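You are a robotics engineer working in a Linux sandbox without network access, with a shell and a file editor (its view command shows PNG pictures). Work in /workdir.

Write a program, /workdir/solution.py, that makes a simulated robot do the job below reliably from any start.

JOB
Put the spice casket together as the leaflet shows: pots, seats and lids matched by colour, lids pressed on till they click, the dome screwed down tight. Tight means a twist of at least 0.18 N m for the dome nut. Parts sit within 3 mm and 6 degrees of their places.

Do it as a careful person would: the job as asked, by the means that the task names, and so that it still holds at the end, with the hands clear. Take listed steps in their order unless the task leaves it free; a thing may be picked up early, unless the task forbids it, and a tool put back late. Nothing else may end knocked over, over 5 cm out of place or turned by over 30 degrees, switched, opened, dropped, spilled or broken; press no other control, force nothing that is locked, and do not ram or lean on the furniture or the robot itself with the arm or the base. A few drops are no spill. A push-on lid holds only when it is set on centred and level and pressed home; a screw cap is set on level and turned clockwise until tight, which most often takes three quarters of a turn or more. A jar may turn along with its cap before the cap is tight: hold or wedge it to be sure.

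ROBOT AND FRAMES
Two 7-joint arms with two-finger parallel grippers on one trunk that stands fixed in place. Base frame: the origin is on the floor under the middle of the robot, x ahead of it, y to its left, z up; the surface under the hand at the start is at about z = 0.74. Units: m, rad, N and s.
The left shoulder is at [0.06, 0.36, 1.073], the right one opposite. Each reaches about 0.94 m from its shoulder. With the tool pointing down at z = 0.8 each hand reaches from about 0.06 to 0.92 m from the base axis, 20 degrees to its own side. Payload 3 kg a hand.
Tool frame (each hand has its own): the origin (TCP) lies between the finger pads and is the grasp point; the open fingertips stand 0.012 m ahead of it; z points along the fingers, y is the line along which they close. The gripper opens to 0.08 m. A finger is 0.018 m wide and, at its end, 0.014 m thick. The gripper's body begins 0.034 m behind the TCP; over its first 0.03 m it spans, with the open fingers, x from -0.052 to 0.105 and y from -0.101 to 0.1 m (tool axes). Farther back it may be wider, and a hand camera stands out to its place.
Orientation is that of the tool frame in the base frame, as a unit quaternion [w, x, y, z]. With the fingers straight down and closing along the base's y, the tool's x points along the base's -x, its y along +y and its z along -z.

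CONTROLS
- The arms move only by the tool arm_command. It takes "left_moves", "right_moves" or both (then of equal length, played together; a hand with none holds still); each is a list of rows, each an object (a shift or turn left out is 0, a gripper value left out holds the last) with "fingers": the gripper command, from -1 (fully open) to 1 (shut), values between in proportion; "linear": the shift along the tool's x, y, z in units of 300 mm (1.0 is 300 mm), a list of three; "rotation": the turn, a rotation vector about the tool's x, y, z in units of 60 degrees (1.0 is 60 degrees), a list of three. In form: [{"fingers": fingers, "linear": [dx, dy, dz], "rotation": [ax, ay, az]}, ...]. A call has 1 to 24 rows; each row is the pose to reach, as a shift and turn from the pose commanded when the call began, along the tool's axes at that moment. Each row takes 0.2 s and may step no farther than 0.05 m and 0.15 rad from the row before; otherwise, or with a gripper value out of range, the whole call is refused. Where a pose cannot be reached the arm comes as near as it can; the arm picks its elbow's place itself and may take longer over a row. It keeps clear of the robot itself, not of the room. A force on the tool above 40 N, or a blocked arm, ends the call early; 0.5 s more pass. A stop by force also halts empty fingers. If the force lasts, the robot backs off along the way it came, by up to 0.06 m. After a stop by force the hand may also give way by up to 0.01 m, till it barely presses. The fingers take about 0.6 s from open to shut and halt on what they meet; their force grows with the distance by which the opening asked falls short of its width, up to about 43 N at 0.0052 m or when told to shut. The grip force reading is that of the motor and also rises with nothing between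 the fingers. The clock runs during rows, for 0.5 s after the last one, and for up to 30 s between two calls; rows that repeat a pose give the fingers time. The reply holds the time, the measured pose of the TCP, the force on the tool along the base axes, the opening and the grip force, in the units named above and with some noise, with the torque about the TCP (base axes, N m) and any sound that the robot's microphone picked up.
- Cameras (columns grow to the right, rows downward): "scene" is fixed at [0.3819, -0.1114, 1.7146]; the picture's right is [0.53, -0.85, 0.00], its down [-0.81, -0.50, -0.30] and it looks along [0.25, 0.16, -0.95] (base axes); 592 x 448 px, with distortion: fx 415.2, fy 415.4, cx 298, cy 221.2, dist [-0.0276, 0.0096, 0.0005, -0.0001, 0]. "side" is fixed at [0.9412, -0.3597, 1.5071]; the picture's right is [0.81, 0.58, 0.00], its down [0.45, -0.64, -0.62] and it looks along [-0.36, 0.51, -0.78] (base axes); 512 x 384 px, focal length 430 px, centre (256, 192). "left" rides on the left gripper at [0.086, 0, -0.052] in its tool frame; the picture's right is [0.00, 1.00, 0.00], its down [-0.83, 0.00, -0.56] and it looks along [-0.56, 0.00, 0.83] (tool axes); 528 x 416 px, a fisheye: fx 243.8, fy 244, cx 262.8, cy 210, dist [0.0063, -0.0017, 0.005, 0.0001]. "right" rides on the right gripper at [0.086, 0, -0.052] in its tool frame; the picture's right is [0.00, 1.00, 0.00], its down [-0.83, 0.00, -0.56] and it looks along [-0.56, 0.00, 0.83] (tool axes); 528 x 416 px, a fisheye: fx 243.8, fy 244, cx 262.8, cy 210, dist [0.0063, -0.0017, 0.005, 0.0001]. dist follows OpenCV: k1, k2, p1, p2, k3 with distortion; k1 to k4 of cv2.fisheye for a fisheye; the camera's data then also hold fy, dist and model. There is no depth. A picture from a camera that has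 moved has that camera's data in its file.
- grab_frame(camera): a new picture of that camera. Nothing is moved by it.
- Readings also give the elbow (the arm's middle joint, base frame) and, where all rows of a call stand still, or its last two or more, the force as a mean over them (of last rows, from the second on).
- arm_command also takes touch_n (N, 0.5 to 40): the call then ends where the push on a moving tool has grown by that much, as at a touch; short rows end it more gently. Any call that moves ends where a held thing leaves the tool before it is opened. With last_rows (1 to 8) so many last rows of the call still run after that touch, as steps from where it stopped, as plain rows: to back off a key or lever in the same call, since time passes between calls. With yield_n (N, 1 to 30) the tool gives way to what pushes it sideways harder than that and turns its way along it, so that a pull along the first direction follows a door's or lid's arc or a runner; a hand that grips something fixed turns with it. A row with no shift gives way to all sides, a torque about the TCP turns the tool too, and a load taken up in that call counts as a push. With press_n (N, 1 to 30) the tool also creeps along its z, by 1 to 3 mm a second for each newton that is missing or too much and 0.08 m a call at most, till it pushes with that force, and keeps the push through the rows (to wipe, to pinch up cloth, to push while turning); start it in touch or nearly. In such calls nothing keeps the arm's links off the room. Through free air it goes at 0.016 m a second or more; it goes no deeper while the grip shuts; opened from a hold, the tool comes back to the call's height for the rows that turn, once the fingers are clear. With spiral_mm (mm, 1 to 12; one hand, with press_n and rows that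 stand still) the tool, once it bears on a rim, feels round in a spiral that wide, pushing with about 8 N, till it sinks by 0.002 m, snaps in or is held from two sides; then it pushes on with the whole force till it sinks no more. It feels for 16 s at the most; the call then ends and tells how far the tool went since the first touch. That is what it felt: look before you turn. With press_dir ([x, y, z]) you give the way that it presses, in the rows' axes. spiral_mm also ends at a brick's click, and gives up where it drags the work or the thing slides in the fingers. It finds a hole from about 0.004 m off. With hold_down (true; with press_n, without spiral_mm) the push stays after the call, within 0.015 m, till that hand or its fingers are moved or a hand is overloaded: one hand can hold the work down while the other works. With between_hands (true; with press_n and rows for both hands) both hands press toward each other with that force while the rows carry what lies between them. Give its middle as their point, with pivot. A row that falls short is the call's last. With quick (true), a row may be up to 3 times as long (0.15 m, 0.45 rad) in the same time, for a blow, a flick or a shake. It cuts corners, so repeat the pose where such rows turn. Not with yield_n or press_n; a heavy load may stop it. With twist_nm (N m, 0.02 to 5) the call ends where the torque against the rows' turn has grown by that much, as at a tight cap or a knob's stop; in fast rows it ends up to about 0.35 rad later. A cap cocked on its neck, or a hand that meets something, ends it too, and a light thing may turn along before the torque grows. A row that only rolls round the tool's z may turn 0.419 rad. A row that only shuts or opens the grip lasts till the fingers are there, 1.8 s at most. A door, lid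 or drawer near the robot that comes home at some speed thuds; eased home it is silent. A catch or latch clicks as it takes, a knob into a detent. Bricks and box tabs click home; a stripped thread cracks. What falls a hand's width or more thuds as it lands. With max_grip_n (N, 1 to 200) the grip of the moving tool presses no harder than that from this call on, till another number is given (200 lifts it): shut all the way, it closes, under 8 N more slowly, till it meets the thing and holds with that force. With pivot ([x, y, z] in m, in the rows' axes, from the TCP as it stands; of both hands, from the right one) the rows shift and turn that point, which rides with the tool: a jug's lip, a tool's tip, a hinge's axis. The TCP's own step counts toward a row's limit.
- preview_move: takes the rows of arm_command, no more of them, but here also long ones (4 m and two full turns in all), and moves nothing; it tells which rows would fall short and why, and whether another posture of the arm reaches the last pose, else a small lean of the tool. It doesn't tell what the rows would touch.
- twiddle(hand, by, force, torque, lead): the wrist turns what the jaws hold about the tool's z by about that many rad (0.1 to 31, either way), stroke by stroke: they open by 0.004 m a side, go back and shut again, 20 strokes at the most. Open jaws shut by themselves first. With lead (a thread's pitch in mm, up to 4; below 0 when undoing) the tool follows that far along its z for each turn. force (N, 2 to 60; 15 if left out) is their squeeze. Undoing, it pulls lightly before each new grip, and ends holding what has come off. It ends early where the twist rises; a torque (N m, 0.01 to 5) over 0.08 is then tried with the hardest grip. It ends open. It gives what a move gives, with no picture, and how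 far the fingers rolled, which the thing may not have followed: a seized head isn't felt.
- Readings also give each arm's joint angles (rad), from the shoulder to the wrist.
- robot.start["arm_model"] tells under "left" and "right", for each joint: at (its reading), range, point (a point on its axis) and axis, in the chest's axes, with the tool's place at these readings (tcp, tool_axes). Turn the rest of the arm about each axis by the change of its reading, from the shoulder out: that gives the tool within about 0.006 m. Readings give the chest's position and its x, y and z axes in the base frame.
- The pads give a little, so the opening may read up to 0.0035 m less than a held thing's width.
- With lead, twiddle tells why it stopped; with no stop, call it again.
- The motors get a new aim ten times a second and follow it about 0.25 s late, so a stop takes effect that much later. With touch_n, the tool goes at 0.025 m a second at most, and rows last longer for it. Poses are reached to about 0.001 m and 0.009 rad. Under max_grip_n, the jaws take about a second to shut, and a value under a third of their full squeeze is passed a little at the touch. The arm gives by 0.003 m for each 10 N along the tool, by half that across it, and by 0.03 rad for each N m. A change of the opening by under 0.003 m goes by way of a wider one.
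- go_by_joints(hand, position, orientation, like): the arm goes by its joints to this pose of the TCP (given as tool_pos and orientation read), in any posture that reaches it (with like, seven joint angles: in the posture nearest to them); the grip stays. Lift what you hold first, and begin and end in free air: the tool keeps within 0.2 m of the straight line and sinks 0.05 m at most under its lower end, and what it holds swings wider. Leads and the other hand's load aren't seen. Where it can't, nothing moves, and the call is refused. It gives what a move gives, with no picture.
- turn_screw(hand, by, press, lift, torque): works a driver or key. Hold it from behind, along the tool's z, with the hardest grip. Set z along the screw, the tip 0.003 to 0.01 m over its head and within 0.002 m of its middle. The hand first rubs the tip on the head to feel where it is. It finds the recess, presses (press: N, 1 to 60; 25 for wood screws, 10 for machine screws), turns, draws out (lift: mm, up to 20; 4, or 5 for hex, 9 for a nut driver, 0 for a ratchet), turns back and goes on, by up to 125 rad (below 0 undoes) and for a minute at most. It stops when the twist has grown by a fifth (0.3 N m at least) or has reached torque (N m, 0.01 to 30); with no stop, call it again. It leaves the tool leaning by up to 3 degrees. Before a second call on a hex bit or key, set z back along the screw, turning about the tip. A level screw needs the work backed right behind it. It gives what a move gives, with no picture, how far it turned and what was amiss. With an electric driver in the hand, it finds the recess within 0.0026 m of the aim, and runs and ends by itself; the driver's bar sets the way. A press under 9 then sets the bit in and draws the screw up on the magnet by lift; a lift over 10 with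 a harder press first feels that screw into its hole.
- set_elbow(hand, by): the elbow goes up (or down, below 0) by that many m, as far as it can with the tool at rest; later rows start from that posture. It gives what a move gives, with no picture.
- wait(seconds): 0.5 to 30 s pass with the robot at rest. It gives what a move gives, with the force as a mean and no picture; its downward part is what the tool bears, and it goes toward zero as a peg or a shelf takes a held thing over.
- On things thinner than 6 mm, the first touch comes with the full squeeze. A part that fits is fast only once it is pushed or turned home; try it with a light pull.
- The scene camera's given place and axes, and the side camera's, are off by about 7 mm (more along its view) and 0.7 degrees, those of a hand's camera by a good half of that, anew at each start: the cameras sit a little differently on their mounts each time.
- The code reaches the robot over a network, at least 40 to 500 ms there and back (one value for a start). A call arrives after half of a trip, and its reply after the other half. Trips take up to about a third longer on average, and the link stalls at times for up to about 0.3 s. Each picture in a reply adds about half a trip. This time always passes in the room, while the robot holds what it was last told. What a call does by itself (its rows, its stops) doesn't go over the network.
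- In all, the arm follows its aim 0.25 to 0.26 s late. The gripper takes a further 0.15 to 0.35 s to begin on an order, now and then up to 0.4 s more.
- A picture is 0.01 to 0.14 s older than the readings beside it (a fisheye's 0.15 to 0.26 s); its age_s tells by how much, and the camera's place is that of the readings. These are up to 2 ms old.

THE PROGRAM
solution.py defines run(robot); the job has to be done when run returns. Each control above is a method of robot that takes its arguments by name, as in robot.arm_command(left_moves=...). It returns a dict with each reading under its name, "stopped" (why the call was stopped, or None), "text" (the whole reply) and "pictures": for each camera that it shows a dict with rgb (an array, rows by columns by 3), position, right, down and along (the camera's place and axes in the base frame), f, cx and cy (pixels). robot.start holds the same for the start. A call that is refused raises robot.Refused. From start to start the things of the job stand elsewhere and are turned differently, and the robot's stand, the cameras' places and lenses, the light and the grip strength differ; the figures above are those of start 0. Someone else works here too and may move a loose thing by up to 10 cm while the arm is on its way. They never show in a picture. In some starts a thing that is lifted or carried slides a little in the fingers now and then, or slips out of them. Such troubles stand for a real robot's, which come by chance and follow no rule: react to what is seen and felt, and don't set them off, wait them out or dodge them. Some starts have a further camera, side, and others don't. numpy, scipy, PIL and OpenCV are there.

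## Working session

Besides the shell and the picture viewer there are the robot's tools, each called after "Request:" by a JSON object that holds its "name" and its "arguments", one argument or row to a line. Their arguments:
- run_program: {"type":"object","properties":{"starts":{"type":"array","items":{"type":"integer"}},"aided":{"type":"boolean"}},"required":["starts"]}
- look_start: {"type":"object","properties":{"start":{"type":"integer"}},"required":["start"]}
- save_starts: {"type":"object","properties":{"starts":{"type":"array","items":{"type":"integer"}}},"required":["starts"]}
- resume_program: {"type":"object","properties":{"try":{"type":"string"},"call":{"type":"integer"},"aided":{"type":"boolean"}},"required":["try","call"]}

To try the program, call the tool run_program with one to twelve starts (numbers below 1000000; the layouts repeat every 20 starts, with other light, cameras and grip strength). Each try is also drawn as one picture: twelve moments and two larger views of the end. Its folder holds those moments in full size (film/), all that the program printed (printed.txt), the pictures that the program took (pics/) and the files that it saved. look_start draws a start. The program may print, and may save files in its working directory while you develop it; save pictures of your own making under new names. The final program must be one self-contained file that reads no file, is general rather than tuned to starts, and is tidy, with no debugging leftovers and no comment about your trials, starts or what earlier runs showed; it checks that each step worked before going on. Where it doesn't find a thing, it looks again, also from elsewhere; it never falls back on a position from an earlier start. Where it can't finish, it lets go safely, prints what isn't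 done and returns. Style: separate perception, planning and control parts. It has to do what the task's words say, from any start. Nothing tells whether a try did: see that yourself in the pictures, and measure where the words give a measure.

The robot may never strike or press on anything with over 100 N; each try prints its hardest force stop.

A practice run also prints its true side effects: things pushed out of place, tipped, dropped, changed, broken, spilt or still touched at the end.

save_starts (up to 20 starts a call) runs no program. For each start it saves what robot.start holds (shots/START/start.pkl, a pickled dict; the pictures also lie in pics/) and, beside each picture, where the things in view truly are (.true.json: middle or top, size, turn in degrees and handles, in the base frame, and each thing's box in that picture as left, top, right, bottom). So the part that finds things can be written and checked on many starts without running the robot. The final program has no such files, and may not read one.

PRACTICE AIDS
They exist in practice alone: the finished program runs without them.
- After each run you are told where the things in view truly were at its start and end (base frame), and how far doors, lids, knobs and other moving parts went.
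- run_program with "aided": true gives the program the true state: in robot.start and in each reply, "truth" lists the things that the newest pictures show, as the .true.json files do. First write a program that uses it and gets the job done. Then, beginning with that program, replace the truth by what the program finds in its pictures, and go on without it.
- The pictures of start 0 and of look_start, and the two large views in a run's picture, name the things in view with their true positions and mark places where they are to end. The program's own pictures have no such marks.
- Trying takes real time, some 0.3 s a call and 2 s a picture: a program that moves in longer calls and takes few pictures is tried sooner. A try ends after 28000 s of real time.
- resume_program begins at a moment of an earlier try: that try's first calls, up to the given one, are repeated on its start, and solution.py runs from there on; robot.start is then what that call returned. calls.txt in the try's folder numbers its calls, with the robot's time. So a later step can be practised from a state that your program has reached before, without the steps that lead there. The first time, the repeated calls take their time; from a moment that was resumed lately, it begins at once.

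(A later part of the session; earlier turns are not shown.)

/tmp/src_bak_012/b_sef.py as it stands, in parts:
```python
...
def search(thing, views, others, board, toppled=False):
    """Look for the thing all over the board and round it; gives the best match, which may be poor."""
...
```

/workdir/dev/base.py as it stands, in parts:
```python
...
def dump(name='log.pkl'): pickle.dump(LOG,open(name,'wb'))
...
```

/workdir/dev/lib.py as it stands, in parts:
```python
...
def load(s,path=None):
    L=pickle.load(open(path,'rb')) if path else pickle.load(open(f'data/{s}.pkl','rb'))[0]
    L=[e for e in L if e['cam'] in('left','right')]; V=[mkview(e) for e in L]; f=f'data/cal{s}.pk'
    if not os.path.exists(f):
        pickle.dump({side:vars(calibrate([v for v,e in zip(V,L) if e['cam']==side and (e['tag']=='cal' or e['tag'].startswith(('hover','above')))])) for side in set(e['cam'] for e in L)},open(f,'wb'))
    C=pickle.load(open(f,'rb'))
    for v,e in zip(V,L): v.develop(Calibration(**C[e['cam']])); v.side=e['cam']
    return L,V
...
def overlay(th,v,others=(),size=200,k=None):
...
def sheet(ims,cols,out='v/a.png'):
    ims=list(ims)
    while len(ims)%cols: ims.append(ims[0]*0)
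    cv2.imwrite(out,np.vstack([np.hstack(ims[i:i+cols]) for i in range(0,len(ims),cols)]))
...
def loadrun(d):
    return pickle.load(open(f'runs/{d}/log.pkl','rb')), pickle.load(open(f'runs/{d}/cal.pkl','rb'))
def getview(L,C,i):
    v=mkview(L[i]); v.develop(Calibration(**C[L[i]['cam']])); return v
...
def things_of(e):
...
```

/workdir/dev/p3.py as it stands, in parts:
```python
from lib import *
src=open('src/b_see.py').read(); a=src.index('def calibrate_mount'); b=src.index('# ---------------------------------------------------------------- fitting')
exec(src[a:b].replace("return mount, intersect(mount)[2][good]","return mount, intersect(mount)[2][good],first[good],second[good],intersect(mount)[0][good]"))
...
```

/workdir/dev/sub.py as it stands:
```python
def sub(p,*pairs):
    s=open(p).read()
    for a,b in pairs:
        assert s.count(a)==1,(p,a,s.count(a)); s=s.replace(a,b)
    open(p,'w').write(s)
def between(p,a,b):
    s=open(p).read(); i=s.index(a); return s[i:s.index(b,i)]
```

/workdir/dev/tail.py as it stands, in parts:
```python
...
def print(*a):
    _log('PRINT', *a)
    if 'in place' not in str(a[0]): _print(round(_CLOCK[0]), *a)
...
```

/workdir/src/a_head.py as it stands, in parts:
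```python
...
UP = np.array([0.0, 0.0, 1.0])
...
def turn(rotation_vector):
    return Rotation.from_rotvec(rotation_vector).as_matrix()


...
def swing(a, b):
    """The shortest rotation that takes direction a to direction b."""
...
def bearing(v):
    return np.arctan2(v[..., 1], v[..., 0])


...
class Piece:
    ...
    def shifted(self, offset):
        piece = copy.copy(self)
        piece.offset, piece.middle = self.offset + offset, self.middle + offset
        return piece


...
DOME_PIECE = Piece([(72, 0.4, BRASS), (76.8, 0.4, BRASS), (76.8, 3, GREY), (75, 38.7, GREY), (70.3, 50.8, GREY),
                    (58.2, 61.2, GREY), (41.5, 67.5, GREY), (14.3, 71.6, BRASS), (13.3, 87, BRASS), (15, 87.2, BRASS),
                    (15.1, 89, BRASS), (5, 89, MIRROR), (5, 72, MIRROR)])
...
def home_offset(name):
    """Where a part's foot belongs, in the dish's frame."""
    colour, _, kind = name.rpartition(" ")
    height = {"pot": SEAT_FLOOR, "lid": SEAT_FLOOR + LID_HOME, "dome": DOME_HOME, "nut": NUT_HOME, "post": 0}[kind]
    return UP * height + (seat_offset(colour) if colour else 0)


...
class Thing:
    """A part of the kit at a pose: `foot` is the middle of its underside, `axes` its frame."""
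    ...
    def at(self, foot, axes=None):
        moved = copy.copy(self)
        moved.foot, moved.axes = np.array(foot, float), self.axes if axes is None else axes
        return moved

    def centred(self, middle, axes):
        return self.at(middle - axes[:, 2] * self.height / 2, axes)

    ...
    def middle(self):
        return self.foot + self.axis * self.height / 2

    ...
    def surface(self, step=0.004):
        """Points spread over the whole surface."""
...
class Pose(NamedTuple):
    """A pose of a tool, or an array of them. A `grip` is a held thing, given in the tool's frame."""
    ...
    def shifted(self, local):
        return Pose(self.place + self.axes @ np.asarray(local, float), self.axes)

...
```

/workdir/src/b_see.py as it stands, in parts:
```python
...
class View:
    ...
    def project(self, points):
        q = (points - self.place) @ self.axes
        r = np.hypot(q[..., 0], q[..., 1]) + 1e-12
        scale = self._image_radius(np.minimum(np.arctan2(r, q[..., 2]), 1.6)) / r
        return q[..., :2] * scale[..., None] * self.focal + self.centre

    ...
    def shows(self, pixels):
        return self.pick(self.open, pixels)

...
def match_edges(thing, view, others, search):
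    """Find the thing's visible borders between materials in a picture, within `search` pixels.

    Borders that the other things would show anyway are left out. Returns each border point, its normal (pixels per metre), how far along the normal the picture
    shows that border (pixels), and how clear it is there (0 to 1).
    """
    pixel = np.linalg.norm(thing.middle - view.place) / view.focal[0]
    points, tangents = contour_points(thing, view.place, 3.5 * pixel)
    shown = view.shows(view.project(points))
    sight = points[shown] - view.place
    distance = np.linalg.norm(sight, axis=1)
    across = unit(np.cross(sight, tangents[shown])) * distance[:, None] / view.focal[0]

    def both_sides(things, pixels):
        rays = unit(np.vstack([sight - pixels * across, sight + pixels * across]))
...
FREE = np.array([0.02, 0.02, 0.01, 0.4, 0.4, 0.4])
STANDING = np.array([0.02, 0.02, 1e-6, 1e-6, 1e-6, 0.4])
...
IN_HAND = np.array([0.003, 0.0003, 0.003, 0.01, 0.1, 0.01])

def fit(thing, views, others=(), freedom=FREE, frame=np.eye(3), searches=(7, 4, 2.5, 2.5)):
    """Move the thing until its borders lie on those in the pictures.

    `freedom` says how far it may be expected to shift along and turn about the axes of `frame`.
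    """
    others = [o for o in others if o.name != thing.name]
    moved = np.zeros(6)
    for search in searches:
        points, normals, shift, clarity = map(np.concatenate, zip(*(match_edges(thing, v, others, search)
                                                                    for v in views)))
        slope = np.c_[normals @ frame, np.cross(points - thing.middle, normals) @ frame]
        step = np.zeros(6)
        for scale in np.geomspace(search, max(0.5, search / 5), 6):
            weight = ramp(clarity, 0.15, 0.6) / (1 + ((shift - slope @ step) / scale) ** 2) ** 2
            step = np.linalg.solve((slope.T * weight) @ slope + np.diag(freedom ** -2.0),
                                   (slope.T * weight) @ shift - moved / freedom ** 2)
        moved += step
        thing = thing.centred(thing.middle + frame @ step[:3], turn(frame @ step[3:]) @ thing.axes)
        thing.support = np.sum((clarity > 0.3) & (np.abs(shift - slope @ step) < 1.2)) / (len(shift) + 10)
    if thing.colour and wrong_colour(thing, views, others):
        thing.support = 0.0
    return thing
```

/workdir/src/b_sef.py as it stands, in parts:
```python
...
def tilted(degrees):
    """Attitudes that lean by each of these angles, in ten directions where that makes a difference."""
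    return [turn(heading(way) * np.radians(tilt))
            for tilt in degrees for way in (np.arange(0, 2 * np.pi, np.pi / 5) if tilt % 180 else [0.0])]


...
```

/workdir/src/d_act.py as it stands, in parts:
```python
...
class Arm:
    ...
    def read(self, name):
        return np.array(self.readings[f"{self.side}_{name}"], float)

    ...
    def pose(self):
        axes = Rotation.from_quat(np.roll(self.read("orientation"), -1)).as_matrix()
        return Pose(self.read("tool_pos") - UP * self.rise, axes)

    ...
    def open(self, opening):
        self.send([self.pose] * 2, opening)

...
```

```bash
cd /workdir; cp -r src src_bak_ctx; cat > dev/n3.py <<'EOF'
exec(open('/workdir/dev/lib.py').read())
def resting(thing, spot, axes):
    thing = thing.centred(spot, axes)
    return thing.at(thing.foot + UP * (spot[2] - thing.surface(0.02)[:, 2].min()))
def trial(t,V,tag):
    floor=0.752 if t.true_mid[2]>0.7605 else 0.74
    spot=np.r_[t.true_mid[:2]+[0.0015,-0.0015],floor]; out=[]
    for tilt in (0,50,90,138):
        r=max((fit(resting(Thing('nut'),spot,a),V,[],STANDING) for a in tilted((tilt,))),key=lambda r:r.support)
        out.append(f'{tilt}: {r.support:.2f} b{np.degrees(bearing(r.axis)):4.0f} e{np.linalg.norm(r.middle-t.true_mid)*1000:.1f}')
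    print(tag,'true',t.true_tilt,'yaw',t.true_yaw,'d',[round(np.linalg.norm(v.place-spot),2).item() for v in V],' | '.join(out),flush=True)
for d in sys.argv[1:]:
    L,C=loadrun(d); c=[]; lying=[]
    for i,e in enumerate(L):
        T=things_of(e) if e['truth'] else {}
        if 'nut' in T and T['nut'].true_mid[2]<0.772:
            v=getview(L,C,i)
            if v.shows(v.project(T['nut'].surface())).mean()>0.95:
                dist=np.linalg.norm(T['nut'].true_mid-e['pic']['position'])
                if T['nut'].true_tilt<2: c.append((dist,i))
                elif dist<0.22: lying.append(i)
    I=[i for _,i in sorted(c)[:2]]
    if I: trial(things_of(L[I[0]])['nut'],[getview(L,C,i) for i in I],d[-2:]+str(I)); trial(things_of(L[I[0]])['nut'],[getview(L,C,I[0])],d[-2:]+str(I[:1]))
    for i,j in zip(lying,lying[1:]):
        if np.linalg.norm(things_of(L[i])['nut'].true_mid-things_of(L[j])['nut'].true_mid)<0.002: trial(things_of(L[i])['nut'],[getview(L,C,i),getview(L,C,j)],d[-2:]+str([i,j]))
EOF
export OMP_NUM_THREADS=1; (python dev/n3.py 017_start82 017_start74 017_start83 017_start84 017_start89 017_start90 017_start91 > /tmp/o1 2>&1 &  python dev/n3.py 015_start69 016_start7{3,5,6,7,8,9} 016_start8{0,1,6,7} > /tmp/o2 2>&1; wait); cat /tmp/o1 /tmp/o2
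```

```text
82[47, 49] true 0 yaw -71.0 d [0.14, 0.15] 0: 0.81 b 147 e0.5 | 50: 0.54 b-104 e4.2 | 90: 0.61 b  88 e4.3 | 138: 0.58 b -39 e4.4
82[47] true 0 yaw -71.0 d [0.14] 0: 0.77 b 119 e0.3 | 50: 0.74 b-104 e4.4 | 90: 0.67 b  92 e4.2 | 138: 0.69 b 100 e4.4
82[53, 54] true 138 yaw 142.0 d [0.21, 0.18] 0: 0.69 b 160 e3.9 | 50: 0.60 b  88 e7.3 | 90: 0.66 b-160 e4.0 | 138: 0.81 b-103 e2.0
82[54, 55] true 138 yaw 142.0 d [0.18, 0.16] 0: 0.51 b 107 e3.6 | 50: 0.58 b-113 e3.5 | 90: 0.52 b -48 e3.6 | 138: 0.73 b-107 e1.6
82[55, 56] true 138 yaw 142.0 d [0.16, 0.18] 0: 0.39 b-102 e3.8 | 50: 0.55 b-101 e3.7 | 90: 0.48 b -49 e3.2 | 138: 0.59 b-113 e1.5
82[56, 57] true 138 yaw 142.0 d [0.18, 0.15] 0: 0.37 b -84 e3.3 | 50: 0.47 b  76 e6.4 | 90: 0.43 b -22 e2.8 | 138: 0.51 b-109 e1.5
82[59, 60] true 137 yaw 144.0 d [0.17, 0.17] 0: 0.57 b 176 e5.0 | 50: 0.57 b-101 e5.0 | 90: 0.56 b 166 e4.1 | 138: 0.66 b -99 e1.8
82[60, 61] true 137 yaw 144.0 d [0.17, 0.14] 0: 0.49 b 151 e4.8 | 50: 0.53 b-119 e4.7 | 90: 0.47 b -33 e4.8 | 138: 0.70 b-103 e1.7
82[61, 65] true 137 yaw 144.0 d [0.14, 0.18] 0: 0.54 b 156 e4.7 | 50: 0.51 b-120 e4.7 | 90: 0.50 b -56 e3.7 | 138: 0.74 b-101 e1.5
82[65, 66] true 137 yaw 144.0 d [0.18, 0.14] 0: 0.41 b  25 e5.6 | 50: 0.61 b-173 e5.4 | 90: 0.60 b  28 e7.3 | 138: 0.68 b-102 e1.5
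82[66, 67] true 137 yaw 144.0 d [0.14, 0.18] 0: 0.35 b-168 e4.6 | 50: 0.45 b  -7 e6.3 | 90: 0.50 b-155 e3.0 | 138: 0.66 b-101 e1.4
82[67, 68] true 137 yaw 144.0 d [0.18, 0.14] 0: 0.37 b 158 e4.7 | 50: 0.48 b-176 e5.3 | 90: 0.55 b-158 e3.3 | 138: 0.63 b-101 e1.4
82[68, 69] true 137 yaw 144.0 d [0.14, 0.18] 0: 0.36 b 155 e4.1 | 50: 0.50 b-169 e5.1 | 90: 0.56 b-159 e3.7 | 138: 0.62 b-102 e1.2
82[69, 70] true 137 yaw 144.0 d [0.18, 0.14] 0: 0.38 b 140 e4.3 | 50: 0.48 b-108 e4.6 | 90: 0.54 b-161 e3.6 | 138: 0.68 b-101 e1.4
82[70, 71] true 137 yaw 144.0 d [0.14, 0.12] 0: 0.44 b -95 e10.2 | 50: 0.46 b  27 e7.5 | 90: 0.56 b -84 e6.1 | 138: 0.67 b-106 e2.2
82[71, 72] true 137 yaw 144.0 d [0.12, 0.18] 0: 0.31 b -11 e5.5 | 50: 0.45 b-104 e4.9 | 90: 0.48 b-164 e2.3 | 138: 0.55 b -99 e2.1
82[72, 73] true 137 yaw 144.0 d [0.18, 0.15] 0: 0.41 b 119 e4.9 | 50: 0.56 b-168 e4.9 | 90: 0.52 b -89 e3.7 | 138: 0.68 b -98 e1.9
82[73, 74] true 137 yaw 144.0 d [0.15, 0.17] 0: 0.50 b  97 e5.7 | 50: 0.52 b-170 e5.0 | 90: 0.56 b 172 e3.5 | 138: 0.74 b -98 e1.9
82[74, 75] true 137 yaw 144.0 d [0.17, 0.14] 0: 0.45 b 105 e5.2 | 50: 0.56 b-126 e4.6 | 90: 0.53 b  -1 e6.2 | 138: 0.67 b-102 e1.4
82[75, 76] true 137 yaw 144.0 d [0.14, 0.17] 0: 0.40 b-147 e4.2 | 50: 0.48 b-116 e4.7 | 90: 0.48 b-136 e3.4 | 138: 0.56 b-101 e1.2
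82[76, 77] true 137 yaw 144.0 d [0.17, 0.14] 0: 0.49 b 179 e4.3 | 50: 0.50 b-111 e4.5 | 90: 0.50 b  24 e5.8 | 138: 0.57 b -99 e1.2
82[77, 78] true 137 yaw 144.0 d [0.14, 0.21] 0: 0.47 b 104 e4.6 | 50: 0.56 b-109 e4.5 | 90: 0.51 b 173 e3.9 | 138: 0.67 b-100 e1.3
82[78, 81] true 137 yaw 144.0 d [0.21, 0.18] 0: 0.52 b  82 e3.4 | 50: 0.74 b  80 e7.2 | 90: 0.75 b -57 e3.4 | 138: 0.78 b-111 e0.8
82[81, 82] true 137 yaw 144.0 d [0.18, 0.15] 0: 0.41 b -19 e3.9 | 50: 0.67 b  75 e7.5 | 90: 0.59 b -58 e3.5 | 138: 0.65 b-116 e1.3
74[61, 42] true 0 yaw -109.0 d [0.15, 0.17] 0: 0.85 b-106 e0.3 | 50: 0.59 b  93 e4.4 | 90: 0.57 b  95 e4.5 | 138: 0.62 b-111 e4.8
74[61] true 0 yaw -109.0 d [0.15] 0: 0.80 b -79 e0.3 | 50: 0.73 b-112 e4.1 | 90: 0.68 b  10 e2.6 | 138: 0.69 b  12 e4.1
83[72, 75] true 0 yaw 85.0 d [0.15, 0.24] 0: 0.49 b -77 e1.2 | 50: 0.49 b-162 e3.4 | 90: 0.42 b  22 e3.4 | 138: 0.44 b  28 e4.5
83[72] true 0 yaw 85.0 d [0.15] 0: 0.79 b -77 e1.2 | 50: 0.74 b-162 e3.4 | 90: 0.71 b  22 e3.4 | 138: 0.73 b  28 e4.5
84[42, 52] true 0 yaw -79.0 d [0.14, 0.14] 0: 0.75 b  16 e0.2 | 50: 0.59 b-101 e3.9 | 90: 0.59 b  83 e4.1 | 138: 0.55 b  81 e3.9
84[42] true 0 yaw -79.0 d [0.14] 0: 0.61 b  11 e0.3 | 50: 0.54 b-132 e3.8 | 90: 0.56 b -43 e4.4 | 138: 0.52 b-133 e4.7
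89[71, 17] true 0 yaw 173.0 d [0.14, 0.17] 0: 0.82 b 118 e0.7 | 50: 0.57 b-171 e2.9 | 90: 0.54 b -10 e2.9 | 138: 0.54 b-170 e4.4
89[71] true 0 yaw 173.0 d [0.14] 0: 0.75 b  91 e0.5 | 50: 0.67 b-175 e4.2 | 90: 0.72 b 171 e5.1 | 138: 0.65 b -13 e4.0
90[41, 65] true 0 yaw -38.0 d [0.15, 0.16] 0: 0.76 b 124 e0.6 | 50: 0.63 b 180 e3.8 | 90: 0.60 b-160 e5.0 | 138: 0.59 b -86 e4.6
90[41] true 0 yaw -38.0 d [0.15] 0: 0.73 b 154 e0.9 | 50: 0.50 b -37 e3.0 | 90: 0.56 b-161 e5.0 | 138: 0.48 b  20 e3.9
91[68, 58] true 0 yaw 99.0 d [0.15, 0.17] 0: 0.63 b -82 e1.0 | 50: 0.61 b-176 e3.6 | 90: 0.55 b 165 e4.3 | 138: 0.57 b  -6 e4.1
91[68] true 0 yaw 99.0 d [0.15] 0: 0.80 b-117 e1.0 | 50: 0.79 b-175 e3.6 | 90: 0.74 b  14 e3.5 | 138: 0.75 b  23 e4.7
69[62, 44] true 0 yaw 173.0 d [0.15, 0.15] 0: 0.81 b 150 e1.2 | 50: 0.52 b-178 e2.8 | 90: 0.55 b-162 e4.1 | 138: 0.58 b  -6 e4.3
69[62] true 0 yaw 173.0 d [0.15] 0: 0.78 b  96 e1.2 | 50: 0.68 b-176 e3.4 | 90: 0.73 b  -6 e3.1 | 138: 0.69 b -13 e4.0
69[73, 74] true 90 yaw -67.0 d [0.14, 0.18] 0: 0.46 b -64 e4.9 | 50: 0.60 b  74 e3.5 | 90: 0.68 b  23 e1.1 | 138: 0.70 b 115 e4.3
69[74, 75] true 90 yaw -67.0 d [0.18, 0.15] 0: 0.43 b  98 e1.0 | 50: 0.60 b 168 e4.9 | 90: 0.74 b  21 e2.4 | 138: 0.64 b 124 e4.1
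69[75, 76] true 90 yaw -67.0 d [0.15, 0.18] 0: 0.54 b 156 e3.9 | 50: 0.60 b  30 e2.4 | 90: 0.71 b  22 e1.4 | 138: 0.63 b-134 e6.2
69[76, 77] true 90 yaw -67.0 d [0.18, 0.15] 0: 0.41 b-114 e1.8 | 50: 0.58 b  37 e2.6 | 90: 0.68 b  22 e1.6 | 138: 0.61 b 127 e4.4
69[77, 78] true 90 yaw -67.0 d [0.15, 0.18] 0: 0.41 b  99 e1.9 | 50: 0.57 b  32 e2.4 | 90: 0.61 b  23 e1.4 | 138: 0.50 b-147 e5.3
69[78, 79] true 90 yaw -67.0 d [0.18, 0.15] 0: 0.45 b  84 e2.4 | 50: 0.57 b  27 e2.4 | 90: 0.66 b  22 e1.2 | 138: 0.51 b -86 e4.5
69[79, 80] true 90 yaw -67.0 d [0.15, 0.18] 0: 0.50 b -40 e2.5 | 50: 0.61 b  29 e2.4 | 90: 0.70 b  22 e1.6 | 138: 0.54 b-156 e5.5
69[80, 81] true 90 yaw -67.0 d [0.18, 0.15] 0: 0.49 b  40 e2.3 | 50: 0.60 b  27 e2.5 | 90: 0.70 b  23 e1.8 | 138: 0.51 b-132 e5.5
69[81, 82] true 90 yaw -67.0 d [0.15, 0.18] 0: 0.41 b  76 e2.5 | 50: 0.60 b  26 e2.5 | 90: 0.64 b  24 e1.7 | 138: 0.53 b-160 e5.6
69[82, 83] true 90 yaw -67.0 d [0.18, 0.15] 0: 0.47 b  43 e3.8 | 50: 0.69 b  -2 e2.8 | 90: 0.74 b  24 e1.1 | 138: 0.68 b-178 e5.9
69[85, 86] true 90 yaw -21.0 d [0.16, 0.15] 0: 0.46 b -18 e2.4 | 50: 0.53 b  99 e3.0 | 90: 0.68 b  70 e1.5 | 138: 0.55 b  87 e3.0
69[86, 87] true 90 yaw -21.0 d [0.15, 0.14] 0: 0.65 b -12 e2.6 | 50: 0.66 b-146 e3.9 | 90: 0.78 b  67 e1.8 | 138: 0.64 b  27 e3.4
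69[87, 88] true 90 yaw -21.0 d [0.14, 0.14] 0: 0.68 b -24 e2.6 | 50: 0.63 b-146 e3.9 | 90: 0.77 b  68 e1.8 | 138: 0.63 b  28 e3.4
69[88, 89] true 90 yaw -21.0 d [0.14, 0.13] 0: 0.65 b -62 e2.5 | 50: 0.60 b-148 e4.1 | 90: 0.67 b  67 e1.6 | 138: 0.58 b  98 e3.2
73[33, 52] true 0 yaw -95.0 d [0.15, 0.24] 0: 0.39 b   6 e1.0 | 50: 0.50 b-157 e4.1 | 90: 0.34 b -20 e3.7 | 138: 0.42 b  17 e4.0
73[33] true 0 yaw -95.0 d [0.15] 0: 0.66 b   5 e1.0 | 50: 0.71 b-157 e4.2 | 90: 0.51 b  52 e2.1 | 138: 0.64 b-143 e5.2
75[50, 52] true 0 yaw 74.0 d [0.14, 0.15] 0: 0.65 b -54 e0.6 | 50: 0.49 b 107 e4.5 | 90: 0.62 b -87 e4.2 | 138: 0.46 b -62 e3.7
75[50] true 0 yaw 74.0 d [0.14] 0: 0.74 b -89 e1.4 | 50: 0.60 b  -2 e4.9 | 90: 0.56 b 139 e3.5 | 138: 0.54 b  94 e4.8
76[58, 54] true 0 yaw -178.0 d [0.14, 0.34] 0: 0.72 b 179 e0.7 | 50: 0.71 b  18 e3.7 | 90: 0.64 b-169 e3.2 | 138: 0.70 b -52 e4.9
76[58] true 0 yaw -178.0 d [0.14] 0: 0.72 b 179 e0.7 | 50: 0.71 b  18 e3.7 | 90: 0.64 b-169 e3.2 | 138: 0.70 b -52 e4.9
77[46, 45] true 0 yaw -60.0 d [0.14, 0.18] 0: 0.83 b -76 e0.7 | 50: 0.66 b 111 e4.9 | 90: 0.66 b 158 e4.8 | 138: 0.71 b -86 e4.0
77[46] true 0 yaw -60.0 d [0.14] 0: 0.76 b-118 e0.7 | 50: 0.75 b 171 e4.2 | 90: 0.64 b   9 e3.3 | 138: 0.65 b -19 e4.0
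78[36, 55] true 0 yaw -178.0 d [0.15, 0.15] 0: 0.80 b -72 e0.3 | 50: 0.62 b  14 e4.1 | 90: 0.61 b-162 e3.3 | 138: 0.63 b-164 e4.0
78[36] true 0 yaw -178.0 d [0.15] 0: 0.68 b -58 e0.7 | 50: 0.53 b 168 e3.5 | 90: 0.57 b-163 e3.8 | 138: 0.62 b  99 e4.5
79[20, 81] true 0 yaw 53.0 d [0.15, 0.16] 0: 0.67 b  26 e1.2 | 50: 0.52 b 124 e4.1 | 90: 0.56 b -87 e4.8 | 138: 0.56 b  64 e5.0
79[20] true 0 yaw 53.0 d [0.15] 0: 0.49 b-147 e0.7 | 50: 0.37 b 156 e2.0 | 90: 0.48 b -96 e5.6 | 138: 0.41 b  -9 e3.9
80[39, 48] true 0 yaw -70.0 d [0.14, 0.19] 0: 0.50 b 154 e1.1 | 50: 0.45 b  56 e4.7 | 90: 0.40 b -45 e2.4 | 138: 0.44 b-155 e4.6
80[39] true 0 yaw -70.0 d [0.14] 0: 0.82 b 154 e1.1 | 50: 0.72 b 124 e4.7 | 90: 0.70 b -45 e2.4 | 138: 0.72 b -64 e3.9
81[39, 49] true 0 yaw -18.0 d [0.13, 0.15] 0: 0.69 b 169 e0.5 | 50: 0.52 b  89 e4.3 | 90: 0.56 b  86 e4.6 | 138: 0.52 b -82 e4.0
81[39] true 0 yaw -18.0 d [0.13] 0: 0.55 b-155 e0.4 | 50: 0.44 b -24 e4.0 | 90: 0.44 b-124 e3.6 | 138: 0.48 b  29 e4.0
86[52, 39] true 0 yaw -29.0 d [0.15, 0.16] 0: 0.85 b -50 e0.7 | 50: 0.55 b-127 e3.9 | 90: 0.52 b  95 e4.6 | 138: 0.52 b-157 e3.9
86[52] true 0 yaw -29.0 d [0.15] 0: 0.77 b-104 e0.8 | 50: 0.78 b  16 e5.1 | 90: 0.72 b-171 e2.2 | 138: 0.70 b-179 e4.1
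87[50, 52] true 0 yaw -28.0 d [0.15, 0.14] 0: 0.80 b-143 e0.6 | 50: 0.75 b-133 e4.3 | 90: 0.65 b  17 e3.3 | 138: 0.66 b  61 e3.8
87[50] true 0 yaw -28.0 d [0.15] 0: 0.75 b-137 e0.6 | 50: 0.68 b-140 e4.6 | 90: 0.62 b  99 e4.4 | 138: 0.67 b  59 e3.8
```

```bash
cd /workdir; python - <<'EOF'
import re,glob,numpy as np
for f in sorted(glob.glob('runs/01[3-7]*/log.txt')):
    last=None
    for l in open(f):
        m=re.search(r'picture (\d+)',l)
        if m: last=int(m.group(1))
        m=re.search(r'GRIP (.*?) \[.*sup ([\d.]+) \| err \[(.*?)\] true tilt (\d+).*moved \[(.*?)\] \[(.*?)\]',l)
        if m:
            mv=np.array(m.group(5).split(),float); ro=np.array(m.group(6).split(),float)
            if np.linalg.norm(mv)>0.7 or (m.group(1)=='nut' and np.linalg.norm(np.array(m.group(3).split(),float))>2): print(f[5:16],last,m.group(1),m.group(2),'err',m.group(3),'| tt',m.group(4),'| moved',mv,ro[1])
EOF
```

```text
013_start62 18 blue pot 0.83 err -1.1 -0.1 -1.1 | tt 0 | moved [-1.   0.2  1.3] 0.5
014_start62 29 green pot 0.81 err -0.4  0.  -0.8 | tt 0 | moved [-0.3  0.   0.8] 0.1
014_start63 27 green pot 0.84 err -0.   0.3  0.8 | tt 0 | moved [-0.7  0.5  3.6] -0.2
014_start63 42 dome 0.46 err 1.  0.8 0.  | tt 0 | moved [-1.2  0.1  2.9] -1.3
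014_start64 40 red pot 0.77 err -213.3  -10.3   18.4 | tt 0 | moved [  0.8  -0.1 -11.3] 0.5
014_start64 58 red pot 0.72 err -205.6   -9.3    1.1 | tt 0 | moved [ 0.   0.1 -1.2] 0.3
014_start65 21 green pot 0.84 err -0.4  0.2  0.6 | tt 0 | moved [-0.2  0.3  2.6] -0.1
014_start65 22 green pot 0.81 err -0.4  0.6  0.5 | tt 0 | moved [0.4 0.1 3.5] -0.3
014_start65 37 blue pot 0.83 err -0.3  0.7 -0.6 | tt 0 | moved [-0.6 -0.   0.5] 0.2
015_start67 22 blue pot 0.69 err -0.2 -0.2 -1.  | tt 0 | moved [-0.7  0.1  0.7] 0.1
015_start68 26 blue pot 0.72 err -1.3  0.7 -0.5 | tt 0 | moved [-0.5 -0.1  0.9] 0.3
015_start68 33 red pot 0.79 err  0.6 -0.7 -0.4 | tt 0 | moved [-0.6  0.5  4.3] 0.2
015_start69 18 blue pot 0.78 err -1.9 -1.  -2.1 | tt 0 | moved [-1.9  0.7  2. ] 0.9
015_start69 53 red lid 0.63 err  1.2  0.6 -0.5 | tt 4 | moved [ 0.5  0.2 -1.2] 2.4
015_start69 84 nut 0.54 err  0.2 -2.3  1.4 | tt 62 | moved [-1.3 -0.   2.1] 1.8
015_start70 21 green pot 0.85 err -2.3 -0.2 -1.7 | tt 1 | moved [-2.5  0.1  2.6] 1.8
015_start70 31 white pot 0.92 err -0.3  0.7  1.  | tt 1 | moved [0.5 0.3 1.6] 0.2
015_start71 26 green pot 0.86 err  0.3  0.3 -0.1 | tt 2 | moved [0.7 0.2 6.3] 1.7
015_start71 44 blue pot 0.71 err  0.7 -2.2 -2.3 | tt 10 | moved [-2.  -0.   0.2] -1.5
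016_start73 49 nut 0.79 err -1.1  0.6 -0.8 | tt 0 | moved [-1.5  0.1  0.4] -1.3
016_start75 29 blue pot 0.70 err -1.2  0.2 -1.2 | tt 0 | moved [-0.9  0.2  1.3] 0.2
016_start76 22 white pot 0.71 err  0.5 -0.4 -0.3 | tt 1 | moved [-0.7  0.2  0.8] 0.8
016_start76 26 green pot 0.82 err -0.7  0.3  0.7 | tt 1 | moved [-2.4  0.9 10. ] -0.1
016_start76 29 blue pot 0.73 err -1.5  0.3 -1.2 | tt 0 | moved [-1.8  0.   1.1] 0.3
016_start76 48 blue lid 0.88 err -0.5 -0.8 -1.3 | tt 0 | moved [-1.3  0.2  4.9] 4.3
016_start77 43 dome 0.59 err 0.6 1.1 0.5 | tt 0 | moved [0.3 0.4 4.3] -1.3
016_start78 52 dome 0.50 err -0.2  0.5  0.6 | tt 0 | moved [-0.3  0.1 -0.7] -1.1
016_start79 23 blue pot 0.73 err -1.4  0.8 -2.2 | tt 1 | moved [-1.3 -0.   4.6] 1.5
016_start79 24 blue pot 0.74 err -0.8  0.3 -2.  | tt 1 | moved [-0.3  0.1  3.9] 0.4
016_start79 30 blue pot 0.74 err -0.5 -0.2 -0.5 | tt 1 | moved [-0.5  0.   0.6] 0.3
016_start79 75 blue lid 0.83 err -1.6  0.1 -1.4 | tt 2 | moved [-1.5  0.5  1.6] 2.7
016_start80 24 blue pot 0.77 err -1.5  0.2 -0.4 | tt 0 | moved [-1.2  0.2  0.8] 0.4
016_start80 51 nut 0.72 err -0.8  0.4  1.7 | tt 1 | moved [ 0.8  0.3 -1.5] 1.4
016_start81 43 blue lid 0.78 err -0.9  0.3 -1.  | tt 0 | moved [-0.8  0.2  0.5] 1.2
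016_start81 46 dome 0.52 err -0.2 -0.6  0.8 | tt 0 | moved [-0.8  0.   2.5] -2.2
016_start87 30 white pot 0.77 err 0.1 0.3 0.5 | tt 0 | moved [-1.1  0.3  5.9] 0.6
016_start87 53 nut 0.80 err 0.  0.1 0.8 | tt 0 | moved [ 0.3  0.1 -0.9] 1.0
017_start74 33 blue pot 0.75 err -1.4  0.7 -1.7 | tt 1 | moved [-2.3  0.5  1.5] 0.4
017_start82 27 green pot 0.82 err -0.4  0.8 -0.5 | tt 0 | moved [-0.9 -0.1  0.4] 0.4
017_start82 42 dome 0.39 err  0.1 -0.4  0.2 | tt 0 | moved [-0.8 -0.2 -0.2] -0.7
017_start82 58 nut 0.36 err 0.4 2.  5.5 | tt 136 | moved [ 1.4  0.2 -3.4] 1.4
017_start83 34 white lid 0.72 err -0.8 -1.1 -1.3 | tt 1 | moved [-1.   0.1  0.4] 0.9
017_start83 51 white lid 0.69 err -1.3 -0.6 -1.  | tt 3 | moved [-1.1  0.3  2.4] 3.9
017_start83 52 white lid 0.71 err -1.3 -1.3 -2.3 | tt 7 | moved [-0.1 -0.  -1.6] 6.2
017_start83 53 white lid 0.75 err  1.2  0.8 -0.3 | tt 3 | moved [ 0.6  0.1 -1.6] 0.8
017_start84 34 white lid 0.73 err -0.8 -0.5 -0.1 | tt 1 | moved [-0.6  0.1  0.7] 1.5
017_start84 49 dome 0.51 err  0.7 -0.5  0.9 | tt 1 | moved [-0.7 -0.  -0.4] -2.2
017_start84 53 nut 0.84 err -0.3 -0.3  1.2 | tt 0 | moved [ 0.4  0.2 -1. ] 0.7
017_start85 18 white pot 0.68 err -0.6 -0.9 -1.5 | tt 1 | moved [-0.5  0.3  3.8] 3.1
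017_start88 24 white pot 0.78 err -0.6 -0.3 -0.6 | tt 0 | moved [-0.6  0.   0.8] 0.7
017_start89 72 nut 0.57 err -5.1  0.5  3.3 | tt 0 | moved [ 5.   0.2 -3.8] 1.5
017_start90 25 green pot 0.85 err -1.   0.5 -1.3 | tt 0 | moved [-0.9  0.1  1. ] 0.4
017_start92 86 white pot 0.73 err -1.1  1.5 -2.1 | tt 2 | moved [-2.6  0.3  3. ] 2.2
017_start92 93 white pot 0.80 err -0.8  0.5 -1.2 | tt 0 | moved [-1.3  0.1  0.8] 1.0
```

```bash
cd /workdir; cat > dev/g1.py <<'EOF'
exec(open('/workdir/dev/lib.py').read())
L,C=loadrun('017_start89'); ims=[]
for i in (72,73):
    v=getview(L,C,i); T=things_of(L[i]); n=T['nut']; n=n.centred(n.true_mid,np.eye(3))
    d=T['dish']; d.pieces=d.pieces+[DOME_PIECE.shifted(home_offset('dome'))]
    for s in ((2.5,2.5),(4,2.5,2.5),(7,4,2.5,2.5),(12,7,4,2.5,2.5)):
        r=fit(n,[v],[d],IN_HAND,v.tool_pose.axes,s); print(i,s,r.support,(r.middle-n.middle)*1000); ims.append(overlay(r,v,[d],250))
sheet(ims,4)
EOF
python dev/g1.py
```

```text
72 (2.5, 2.5) 0.5606060606060606 [-4.78  0.39  3.08]
72 (4, 2.5, 2.5) 0.5555555555555556 [-4.95  0.39  3.18]
72 (7, 4, 2.5, 2.5) 0.5846153846153846 [-4.96  0.37  3.17]
72 (12, 7, 4, 2.5, 2.5) 0.5692307692307692 [-4.96  0.37  3.2 ]
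73 (2.5, 2.5) 0.7361111111111112 [ 0.41 -0.01  1.24]
73 (4, 2.5, 2.5) 0.6986301369863014 [0.28 0.   1.46]
73 (7, 4, 2.5, 2.5) 0.7222222222222222 [0.36 0.02 1.4 ]
73 (12, 7, 4, 2.5, 2.5) 0.7083333333333334 [0.36 0.02 1.4 ]
```

View /workdir/v/a.png

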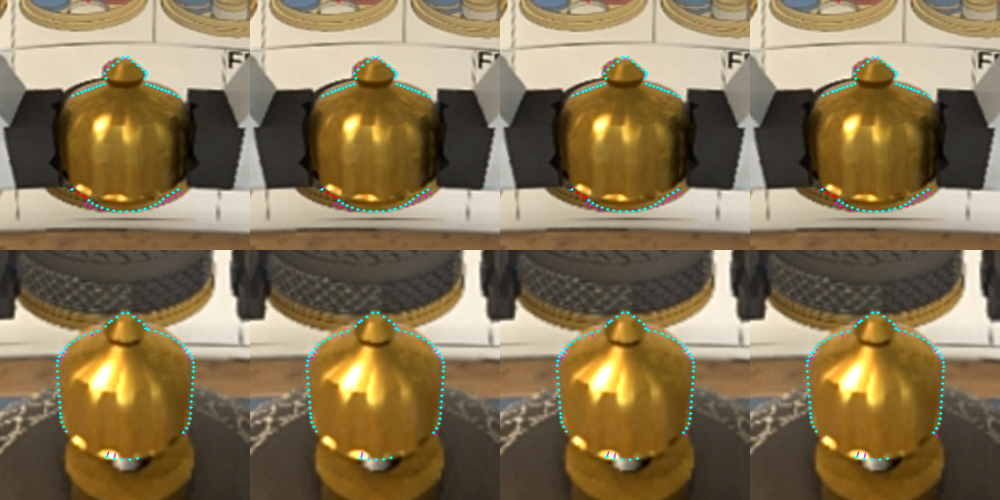

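```bash
cd /workdir; python - <<'EOF'
import sys; sys.path.insert(0,'dev')
from sub import *
sub('src/b_see.py',
('''def fit(thing, views, others=(), freedom=FREE, frame=np.eye(3), searches=(7, 4, 2.5, 2.5)):
    """Move the thing until its borders lie on those in the pictures.

    `freedom` says how far it may be expected to shift along and turn about the axes of `frame`.
    """
''','''def fit(thing, views, others=(), freedom=FREE, frame=None, searches=(7, 4, 2.5, 2.5)):
    """Move the thing until its borders lie on those in the pictures.

    `freedom` says how far it may be expected to shift along and turn about the axes of `frame`:
    a pose, or else the base's axes through the thing's middle.
    """
'''),
('''        slope = np.c_[normals @ frame, np.cross(points - thing.middle, normals) @ frame]
''','''        pivot, axes = frame or (thing.middle, np.eye(3))
        slope = np.c_[normals @ axes, np.cross(points - pivot, normals) @ axes]
'''),
('''        thing = thing.centred(thing.middle + frame @ step[:3], turn(frame @ step[3:]) @ thing.axes)
''','''        rotation = turn(axes @ step[3:])
        thing = thing.at(pivot + axes @ step[:3] + rotation @ (thing.foot - pivot), rotation @ thing.axes)
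'''),
('''    Borders that the other things would show anyway are left out. Returns each border point, its normal (pixels per metre), how far along the normal the picture
    shows that border (pixels), and how clear it is there (0 to 1).
''','''    Borders that the other things would show anyway are left out. Returns each border point, its normal
    (pixels per metre), how far along the normal the picture shows that border (pixels), and how clear
    it is there (0 to 1).
'''))
EOF
cat > dev/g2.py <<'EOF'
exec(open('/workdir/dev/lib.py').read())
import re
rng=np.random.default_rng(0); out=[]
for d in sys.argv[2:]:
    L,C=loadrun(d); last=None; fitted=[]
    for l in open(f'runs/{d}/log.txt'):
        m=re.search(r'picture (\d+)',l)
        if m: last=int(m.group(1))
        m=re.search(r'PRINT (.*): in place',l)
        if m: fitted.append(m.group(1))
        m=re.search(r'GRIP (.*?) \[',l)
        if m and m.group(1)!='dish':
            T=things_of(L[last]); name=m.group(1)
            if name not in T or T[name].true_tilt>1: continue
            v=getview(L,C,last); t=T[name].centred(T[name].true_mid,np.eye(3)); pose=v.tool_pose
            if np.linalg.norm(t.middle-pose.place)>0.06: continue
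            others=[o.centred(o.true_mid,o.axes) for n,o in T.items() if n!=name and o.true_tilt<3]
            frame=Pose(pose.place,swing(pose.axes[:,2],-UP)@pose.axes)
            for slide,dx in ((0,0.0004),(0.005,-0.0004),(0,0.003)):
                s=t.at(t.foot+UP*slide+frame.axes[:,0]*dx); row=[]
                for fx in (0.003,0.001,0.0005,0.0003):
                    r=fit(s,[v],others,np.array([fx,0.0003,0.003,0.01,0.1,0.01]),frame,(12,7,4,2.5,2.5))
                    row.append(np.r_[(r.foot-t.foot)@frame.axes*1000,np.degrees(r.tilt),r.support])
                out.append((t.kind,slide,dx,np.array(row)))
pickle.dump(out,open(sys.argv[1],'wb'))
EOF
export OMP_NUM_THREADS=1; (python dev/g2.py /tmp/g1.pk $(cd runs; ls -d 017*) & python dev/g2.py /tmp/g2.pk $(cd runs; ls -d 016*); wait)
python - <<'EOF'
import pickle,numpy as np
np.set_printoptions(suppress=True,precision=2,linewidth=200)
o=pickle.load(open('/tmp/g1.pk','rb'))+pickle.load(open('/tmp/g2.pk','rb'))
for k in ('pot','lid','nut','dome'):
  for s,dx in ((0,0.0004),(0.005,-0.0004),(0,0.003)):
    A=np.array([r for kk,ss,d,r in o if kk==k and ss==s and d==dx]); print(k,s,dx,len(A),'x rms',np.sqrt((A[...,0]**2).mean(0)),'max',np.abs(A[...,0]).max(0),'z rms',np.sqrt((A[...,2]**2).mean(0)),'max',np.abs(A[...,2]).max(0),'tilt max',A[...,3].max(0))
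EOF
```

```text
pot 0 0.0004 93 x rms [0.82 0.73 0.57 0.52] max [2.07 1.82 1.64 2.47] z rms [0.97 0.88 0.71 0.91] max [2.59 2.28 1.85 2.55] tilt max [3.02 2.83 2.06 4.03]
pot 0.005 -0.0004 93 x rms [0.78 0.73 0.63 0.56] max [2.   1.84 1.45 1.61] z rms [0.94 0.89 0.75 0.61] max [2.51 2.29 1.8  1.75] tilt max [3.03 3.02 2.88 1.92]
pot 0 0.003 93 x rms [0.81 0.63 0.9  1.45] max [2.04 1.62 2.84 3.2 ] z rms [0.97 0.81 2.78 4.26] max [2.58 1.89 6.71 6.38] tilt max [3.03 2.31 8.01 9.72]
lid 0 0.0004 71 x rms [0.68 0.47 0.41 0.49] max [1.78 1.13 1.33 1.41] z rms [0.74 0.8  1.13 1.32] max [1.51 1.59 2.35 2.87] tilt max [4.2  3.87 2.62 2.61]
lid 0.005 -0.0004 71 x rms [0.58 0.49 0.41 0.39] max [1.65 1.26 0.98 0.94] z rms [0.79 0.75 0.72 0.71] max [1.6  1.56 1.81 2.05] tilt max [4.35 4.15 3.76 3.44]
lid 0 0.003 71 x rms [0.63 0.85 2.11 2.1 ] max [1.68 2.45 3.62 3.22] z rms [0.77 1.74 3.75 3.82] max [1.48 3.88 5.33 5.12] tilt max [4.09 2.99 7.22 8.81]
nut 0 0.0004 22 x rms [1.53 1.15 1.32 1.39] max [5.3  3.06 3.54 3.66] z rms [1.48 1.41 1.49 1.52] max [3.21 2.2  2.19 2.39] tilt max [ 5.65  6.77 10.63 11.88]
nut 0.005 -0.0004 22 x rms [1.48 0.82 0.83 0.83] max [5.33 1.94 2.34 2.37] z rms [1.55 1.27 1.13 1.08] max [3.2  2.05 1.74 1.67] tilt max [5.39 5.35 5.9  5.19]
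nut 0 0.003 22 x rms [2.76 2.64 3.59 3.8 ] max [10.54  4.22  4.82  4.98] z rms [2.01 2.22 2.71 2.79] max [6.02 2.89 3.73 3.79] tilt max [ 5.92 14.95 19.36 20.43]
dome 0 0.0004 20 x rms [1.58 1.6  1.61 1.62] max [2.3  2.47 2.49 2.51] z rms [0.76 0.63 0.51 0.48] max [1.59 1.27 1.05 1.04] tilt max [2.63 2.39 2.19 2.02]
dome 0.005 -0.0004 20 x rms [1.63 1.63 1.6  1.67] max [2.32 2.48 2.49 2.56] z rms [0.97 0.64 0.53 0.62] max [1.94 1.27 1.2  1.68] tilt max [3.88 2.81 1.91 1.63]
dome 0 0.003 20 x rms [1.59 1.62 1.71 1.85] max [2.32 2.27 2.49 2.84] z rms [0.88 1.12 1.67 1.95] max [2.12 2.16 2.57 3.39] tilt max [3.1  3.17 3.26 3.9 ]
```

```bash
cd /workdir; sed -i 's/for fx in (0.003,0.001,0.0005,0.0003):/for fx,sw in ((0.001,0.1),(0.001,0.04),(0.001,0.02),(0.0006,0.02)):/; s/0.003,0.01,0.1,0.01\])/0.003,0.01,sw,0.01])/' dev/g2.py
export OMP_NUM_THREADS=1; (python dev/g2.py /tmp/g1.pk $(cd runs; ls -d 017*) & python dev/g2.py /tmp/g2.pk $(cd runs; ls -d 016*); wait)
python - <<'EOF'
import pickle,numpy as np
np.set_printoptions(suppress=True,precision=2,linewidth=200)
o=pickle.load(open('/tmp/g1.pk','rb'))+pickle.load(open('/tmp/g2.pk','rb'))
for k in ('pot','lid','nut','dome'):
  for s,dx in ((0,0.0004),(0.005,-0.0004),(0,0.003)):
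    A=np.array([r for kk,ss,d,r in o if kk==k and ss==s and d==dx]); print(k,s,dx,len(A),'x rms',np.sqrt((A[...,0]**2).mean(0)),'max',np.abs(A[...,0]).max(0),'z rms',np.sqrt((A[...,2]**2).mean(0)),'max',np.abs(A[...,2]).max(0),'tilt max',A[...,3].max(0))
EOF
```

```text
pot 0 0.0004 93 x rms [0.73 0.73 0.75 0.62] max [1.82 1.84 1.91 1.59] z rms [0.88 0.89 0.9  0.77] max [2.28 2.32 2.46 1.8 ] tilt max [2.83 2.82 2.29 1.64]
pot 0.005 -0.0004 93 x rms [0.73 0.73 0.74 0.67] max [1.84 1.85 1.88 1.69] z rms [0.89 0.89 0.91 0.81] max [2.29 2.32 2.45 2.03] tilt max [3.02 2.7  2.31 1.91]
pot 0 0.003 93 x rms [0.63 0.63 0.63 0.6 ] max [1.62 1.66 1.71 1.66] z rms [0.81 0.82 0.83 1.71] max [1.89 1.94 2.15 5.04] tilt max [2.31 2.18 1.68 2.17]
lid 0 0.0004 71 x rms [0.47 0.46 0.45 0.26] max [1.13 1.12 1.11 0.65] z rms [0.8  0.82 0.82 1.05] max [1.59 1.6  1.6  2.11] tilt max [3.87 3.03 0.97 0.9 ]
lid 0.005 -0.0004 71 x rms [0.49 0.49 0.5  0.41] max [1.26 1.29 1.34 0.95] z rms [0.75 0.75 0.76 0.75] max [1.56 1.56 1.55 1.75] tilt max [4.15 3.49 1.04 1.  ]
lid 0 0.003 71 x rms [0.85 0.83 0.83 2.24] max [2.45 2.46 2.43 2.9 ] z rms [1.74 1.75 1.78 3.51] max [3.88 3.89 3.9  5.29] tilt max [2.99 1.79 1.09 1.74]
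nut 0 0.0004 22 x rms [1.15 0.65 0.49 0.39] max [3.06 1.56 1.34 0.62] z rms [1.41 1.35 1.31 1.4 ] max [2.2  2.06 2.02 2.18] tilt max [6.77 2.56 0.5  0.52]
nut 0.005 -0.0004 22 x rms [0.82 0.46 0.45 0.37] max [1.94 1.22 1.22 0.88] z rms [1.27 1.22 1.18 1.09] max [2.05 1.89 1.94 1.73] tilt max [5.35 2.55 0.41 0.45]
nut 0 0.003 22 x rms [2.64 2.05 1.85 2.61] max [4.22 4.18 4.08 3.06] z rms [2.22 2.16 2.21 2.83] max [2.89 2.74 2.98 4.15] tilt max [14.95  2.82  0.81  1.04]
dome 0 0.0004 20 x rms [1.6  1.59 1.52 1.54] max [2.47 2.48 2.31 2.4 ] z rms [0.63 0.58 0.51 0.51] max [1.27 1.06 1.02 1.02] tilt max [2.39 2.35 2.08 2.06]
dome 0.005 -0.0004 20 x rms [1.63 1.6  1.51 1.54] max [2.48 2.4  2.28 2.38] z rms [0.64 0.61 0.54 0.52] max [1.27 1.2  0.98 0.9 ] tilt max [2.81 2.57 2.13 1.89]
dome 0 0.003 20 x rms [1.62 1.59 1.49 1.54] max [2.27 2.24 2.21 2.24] z rms [1.12 1.09 0.92 1.3 ] max [2.16 2.13 1.82 2.16] tilt max [3.17 2.95 2.67 2.94]
```

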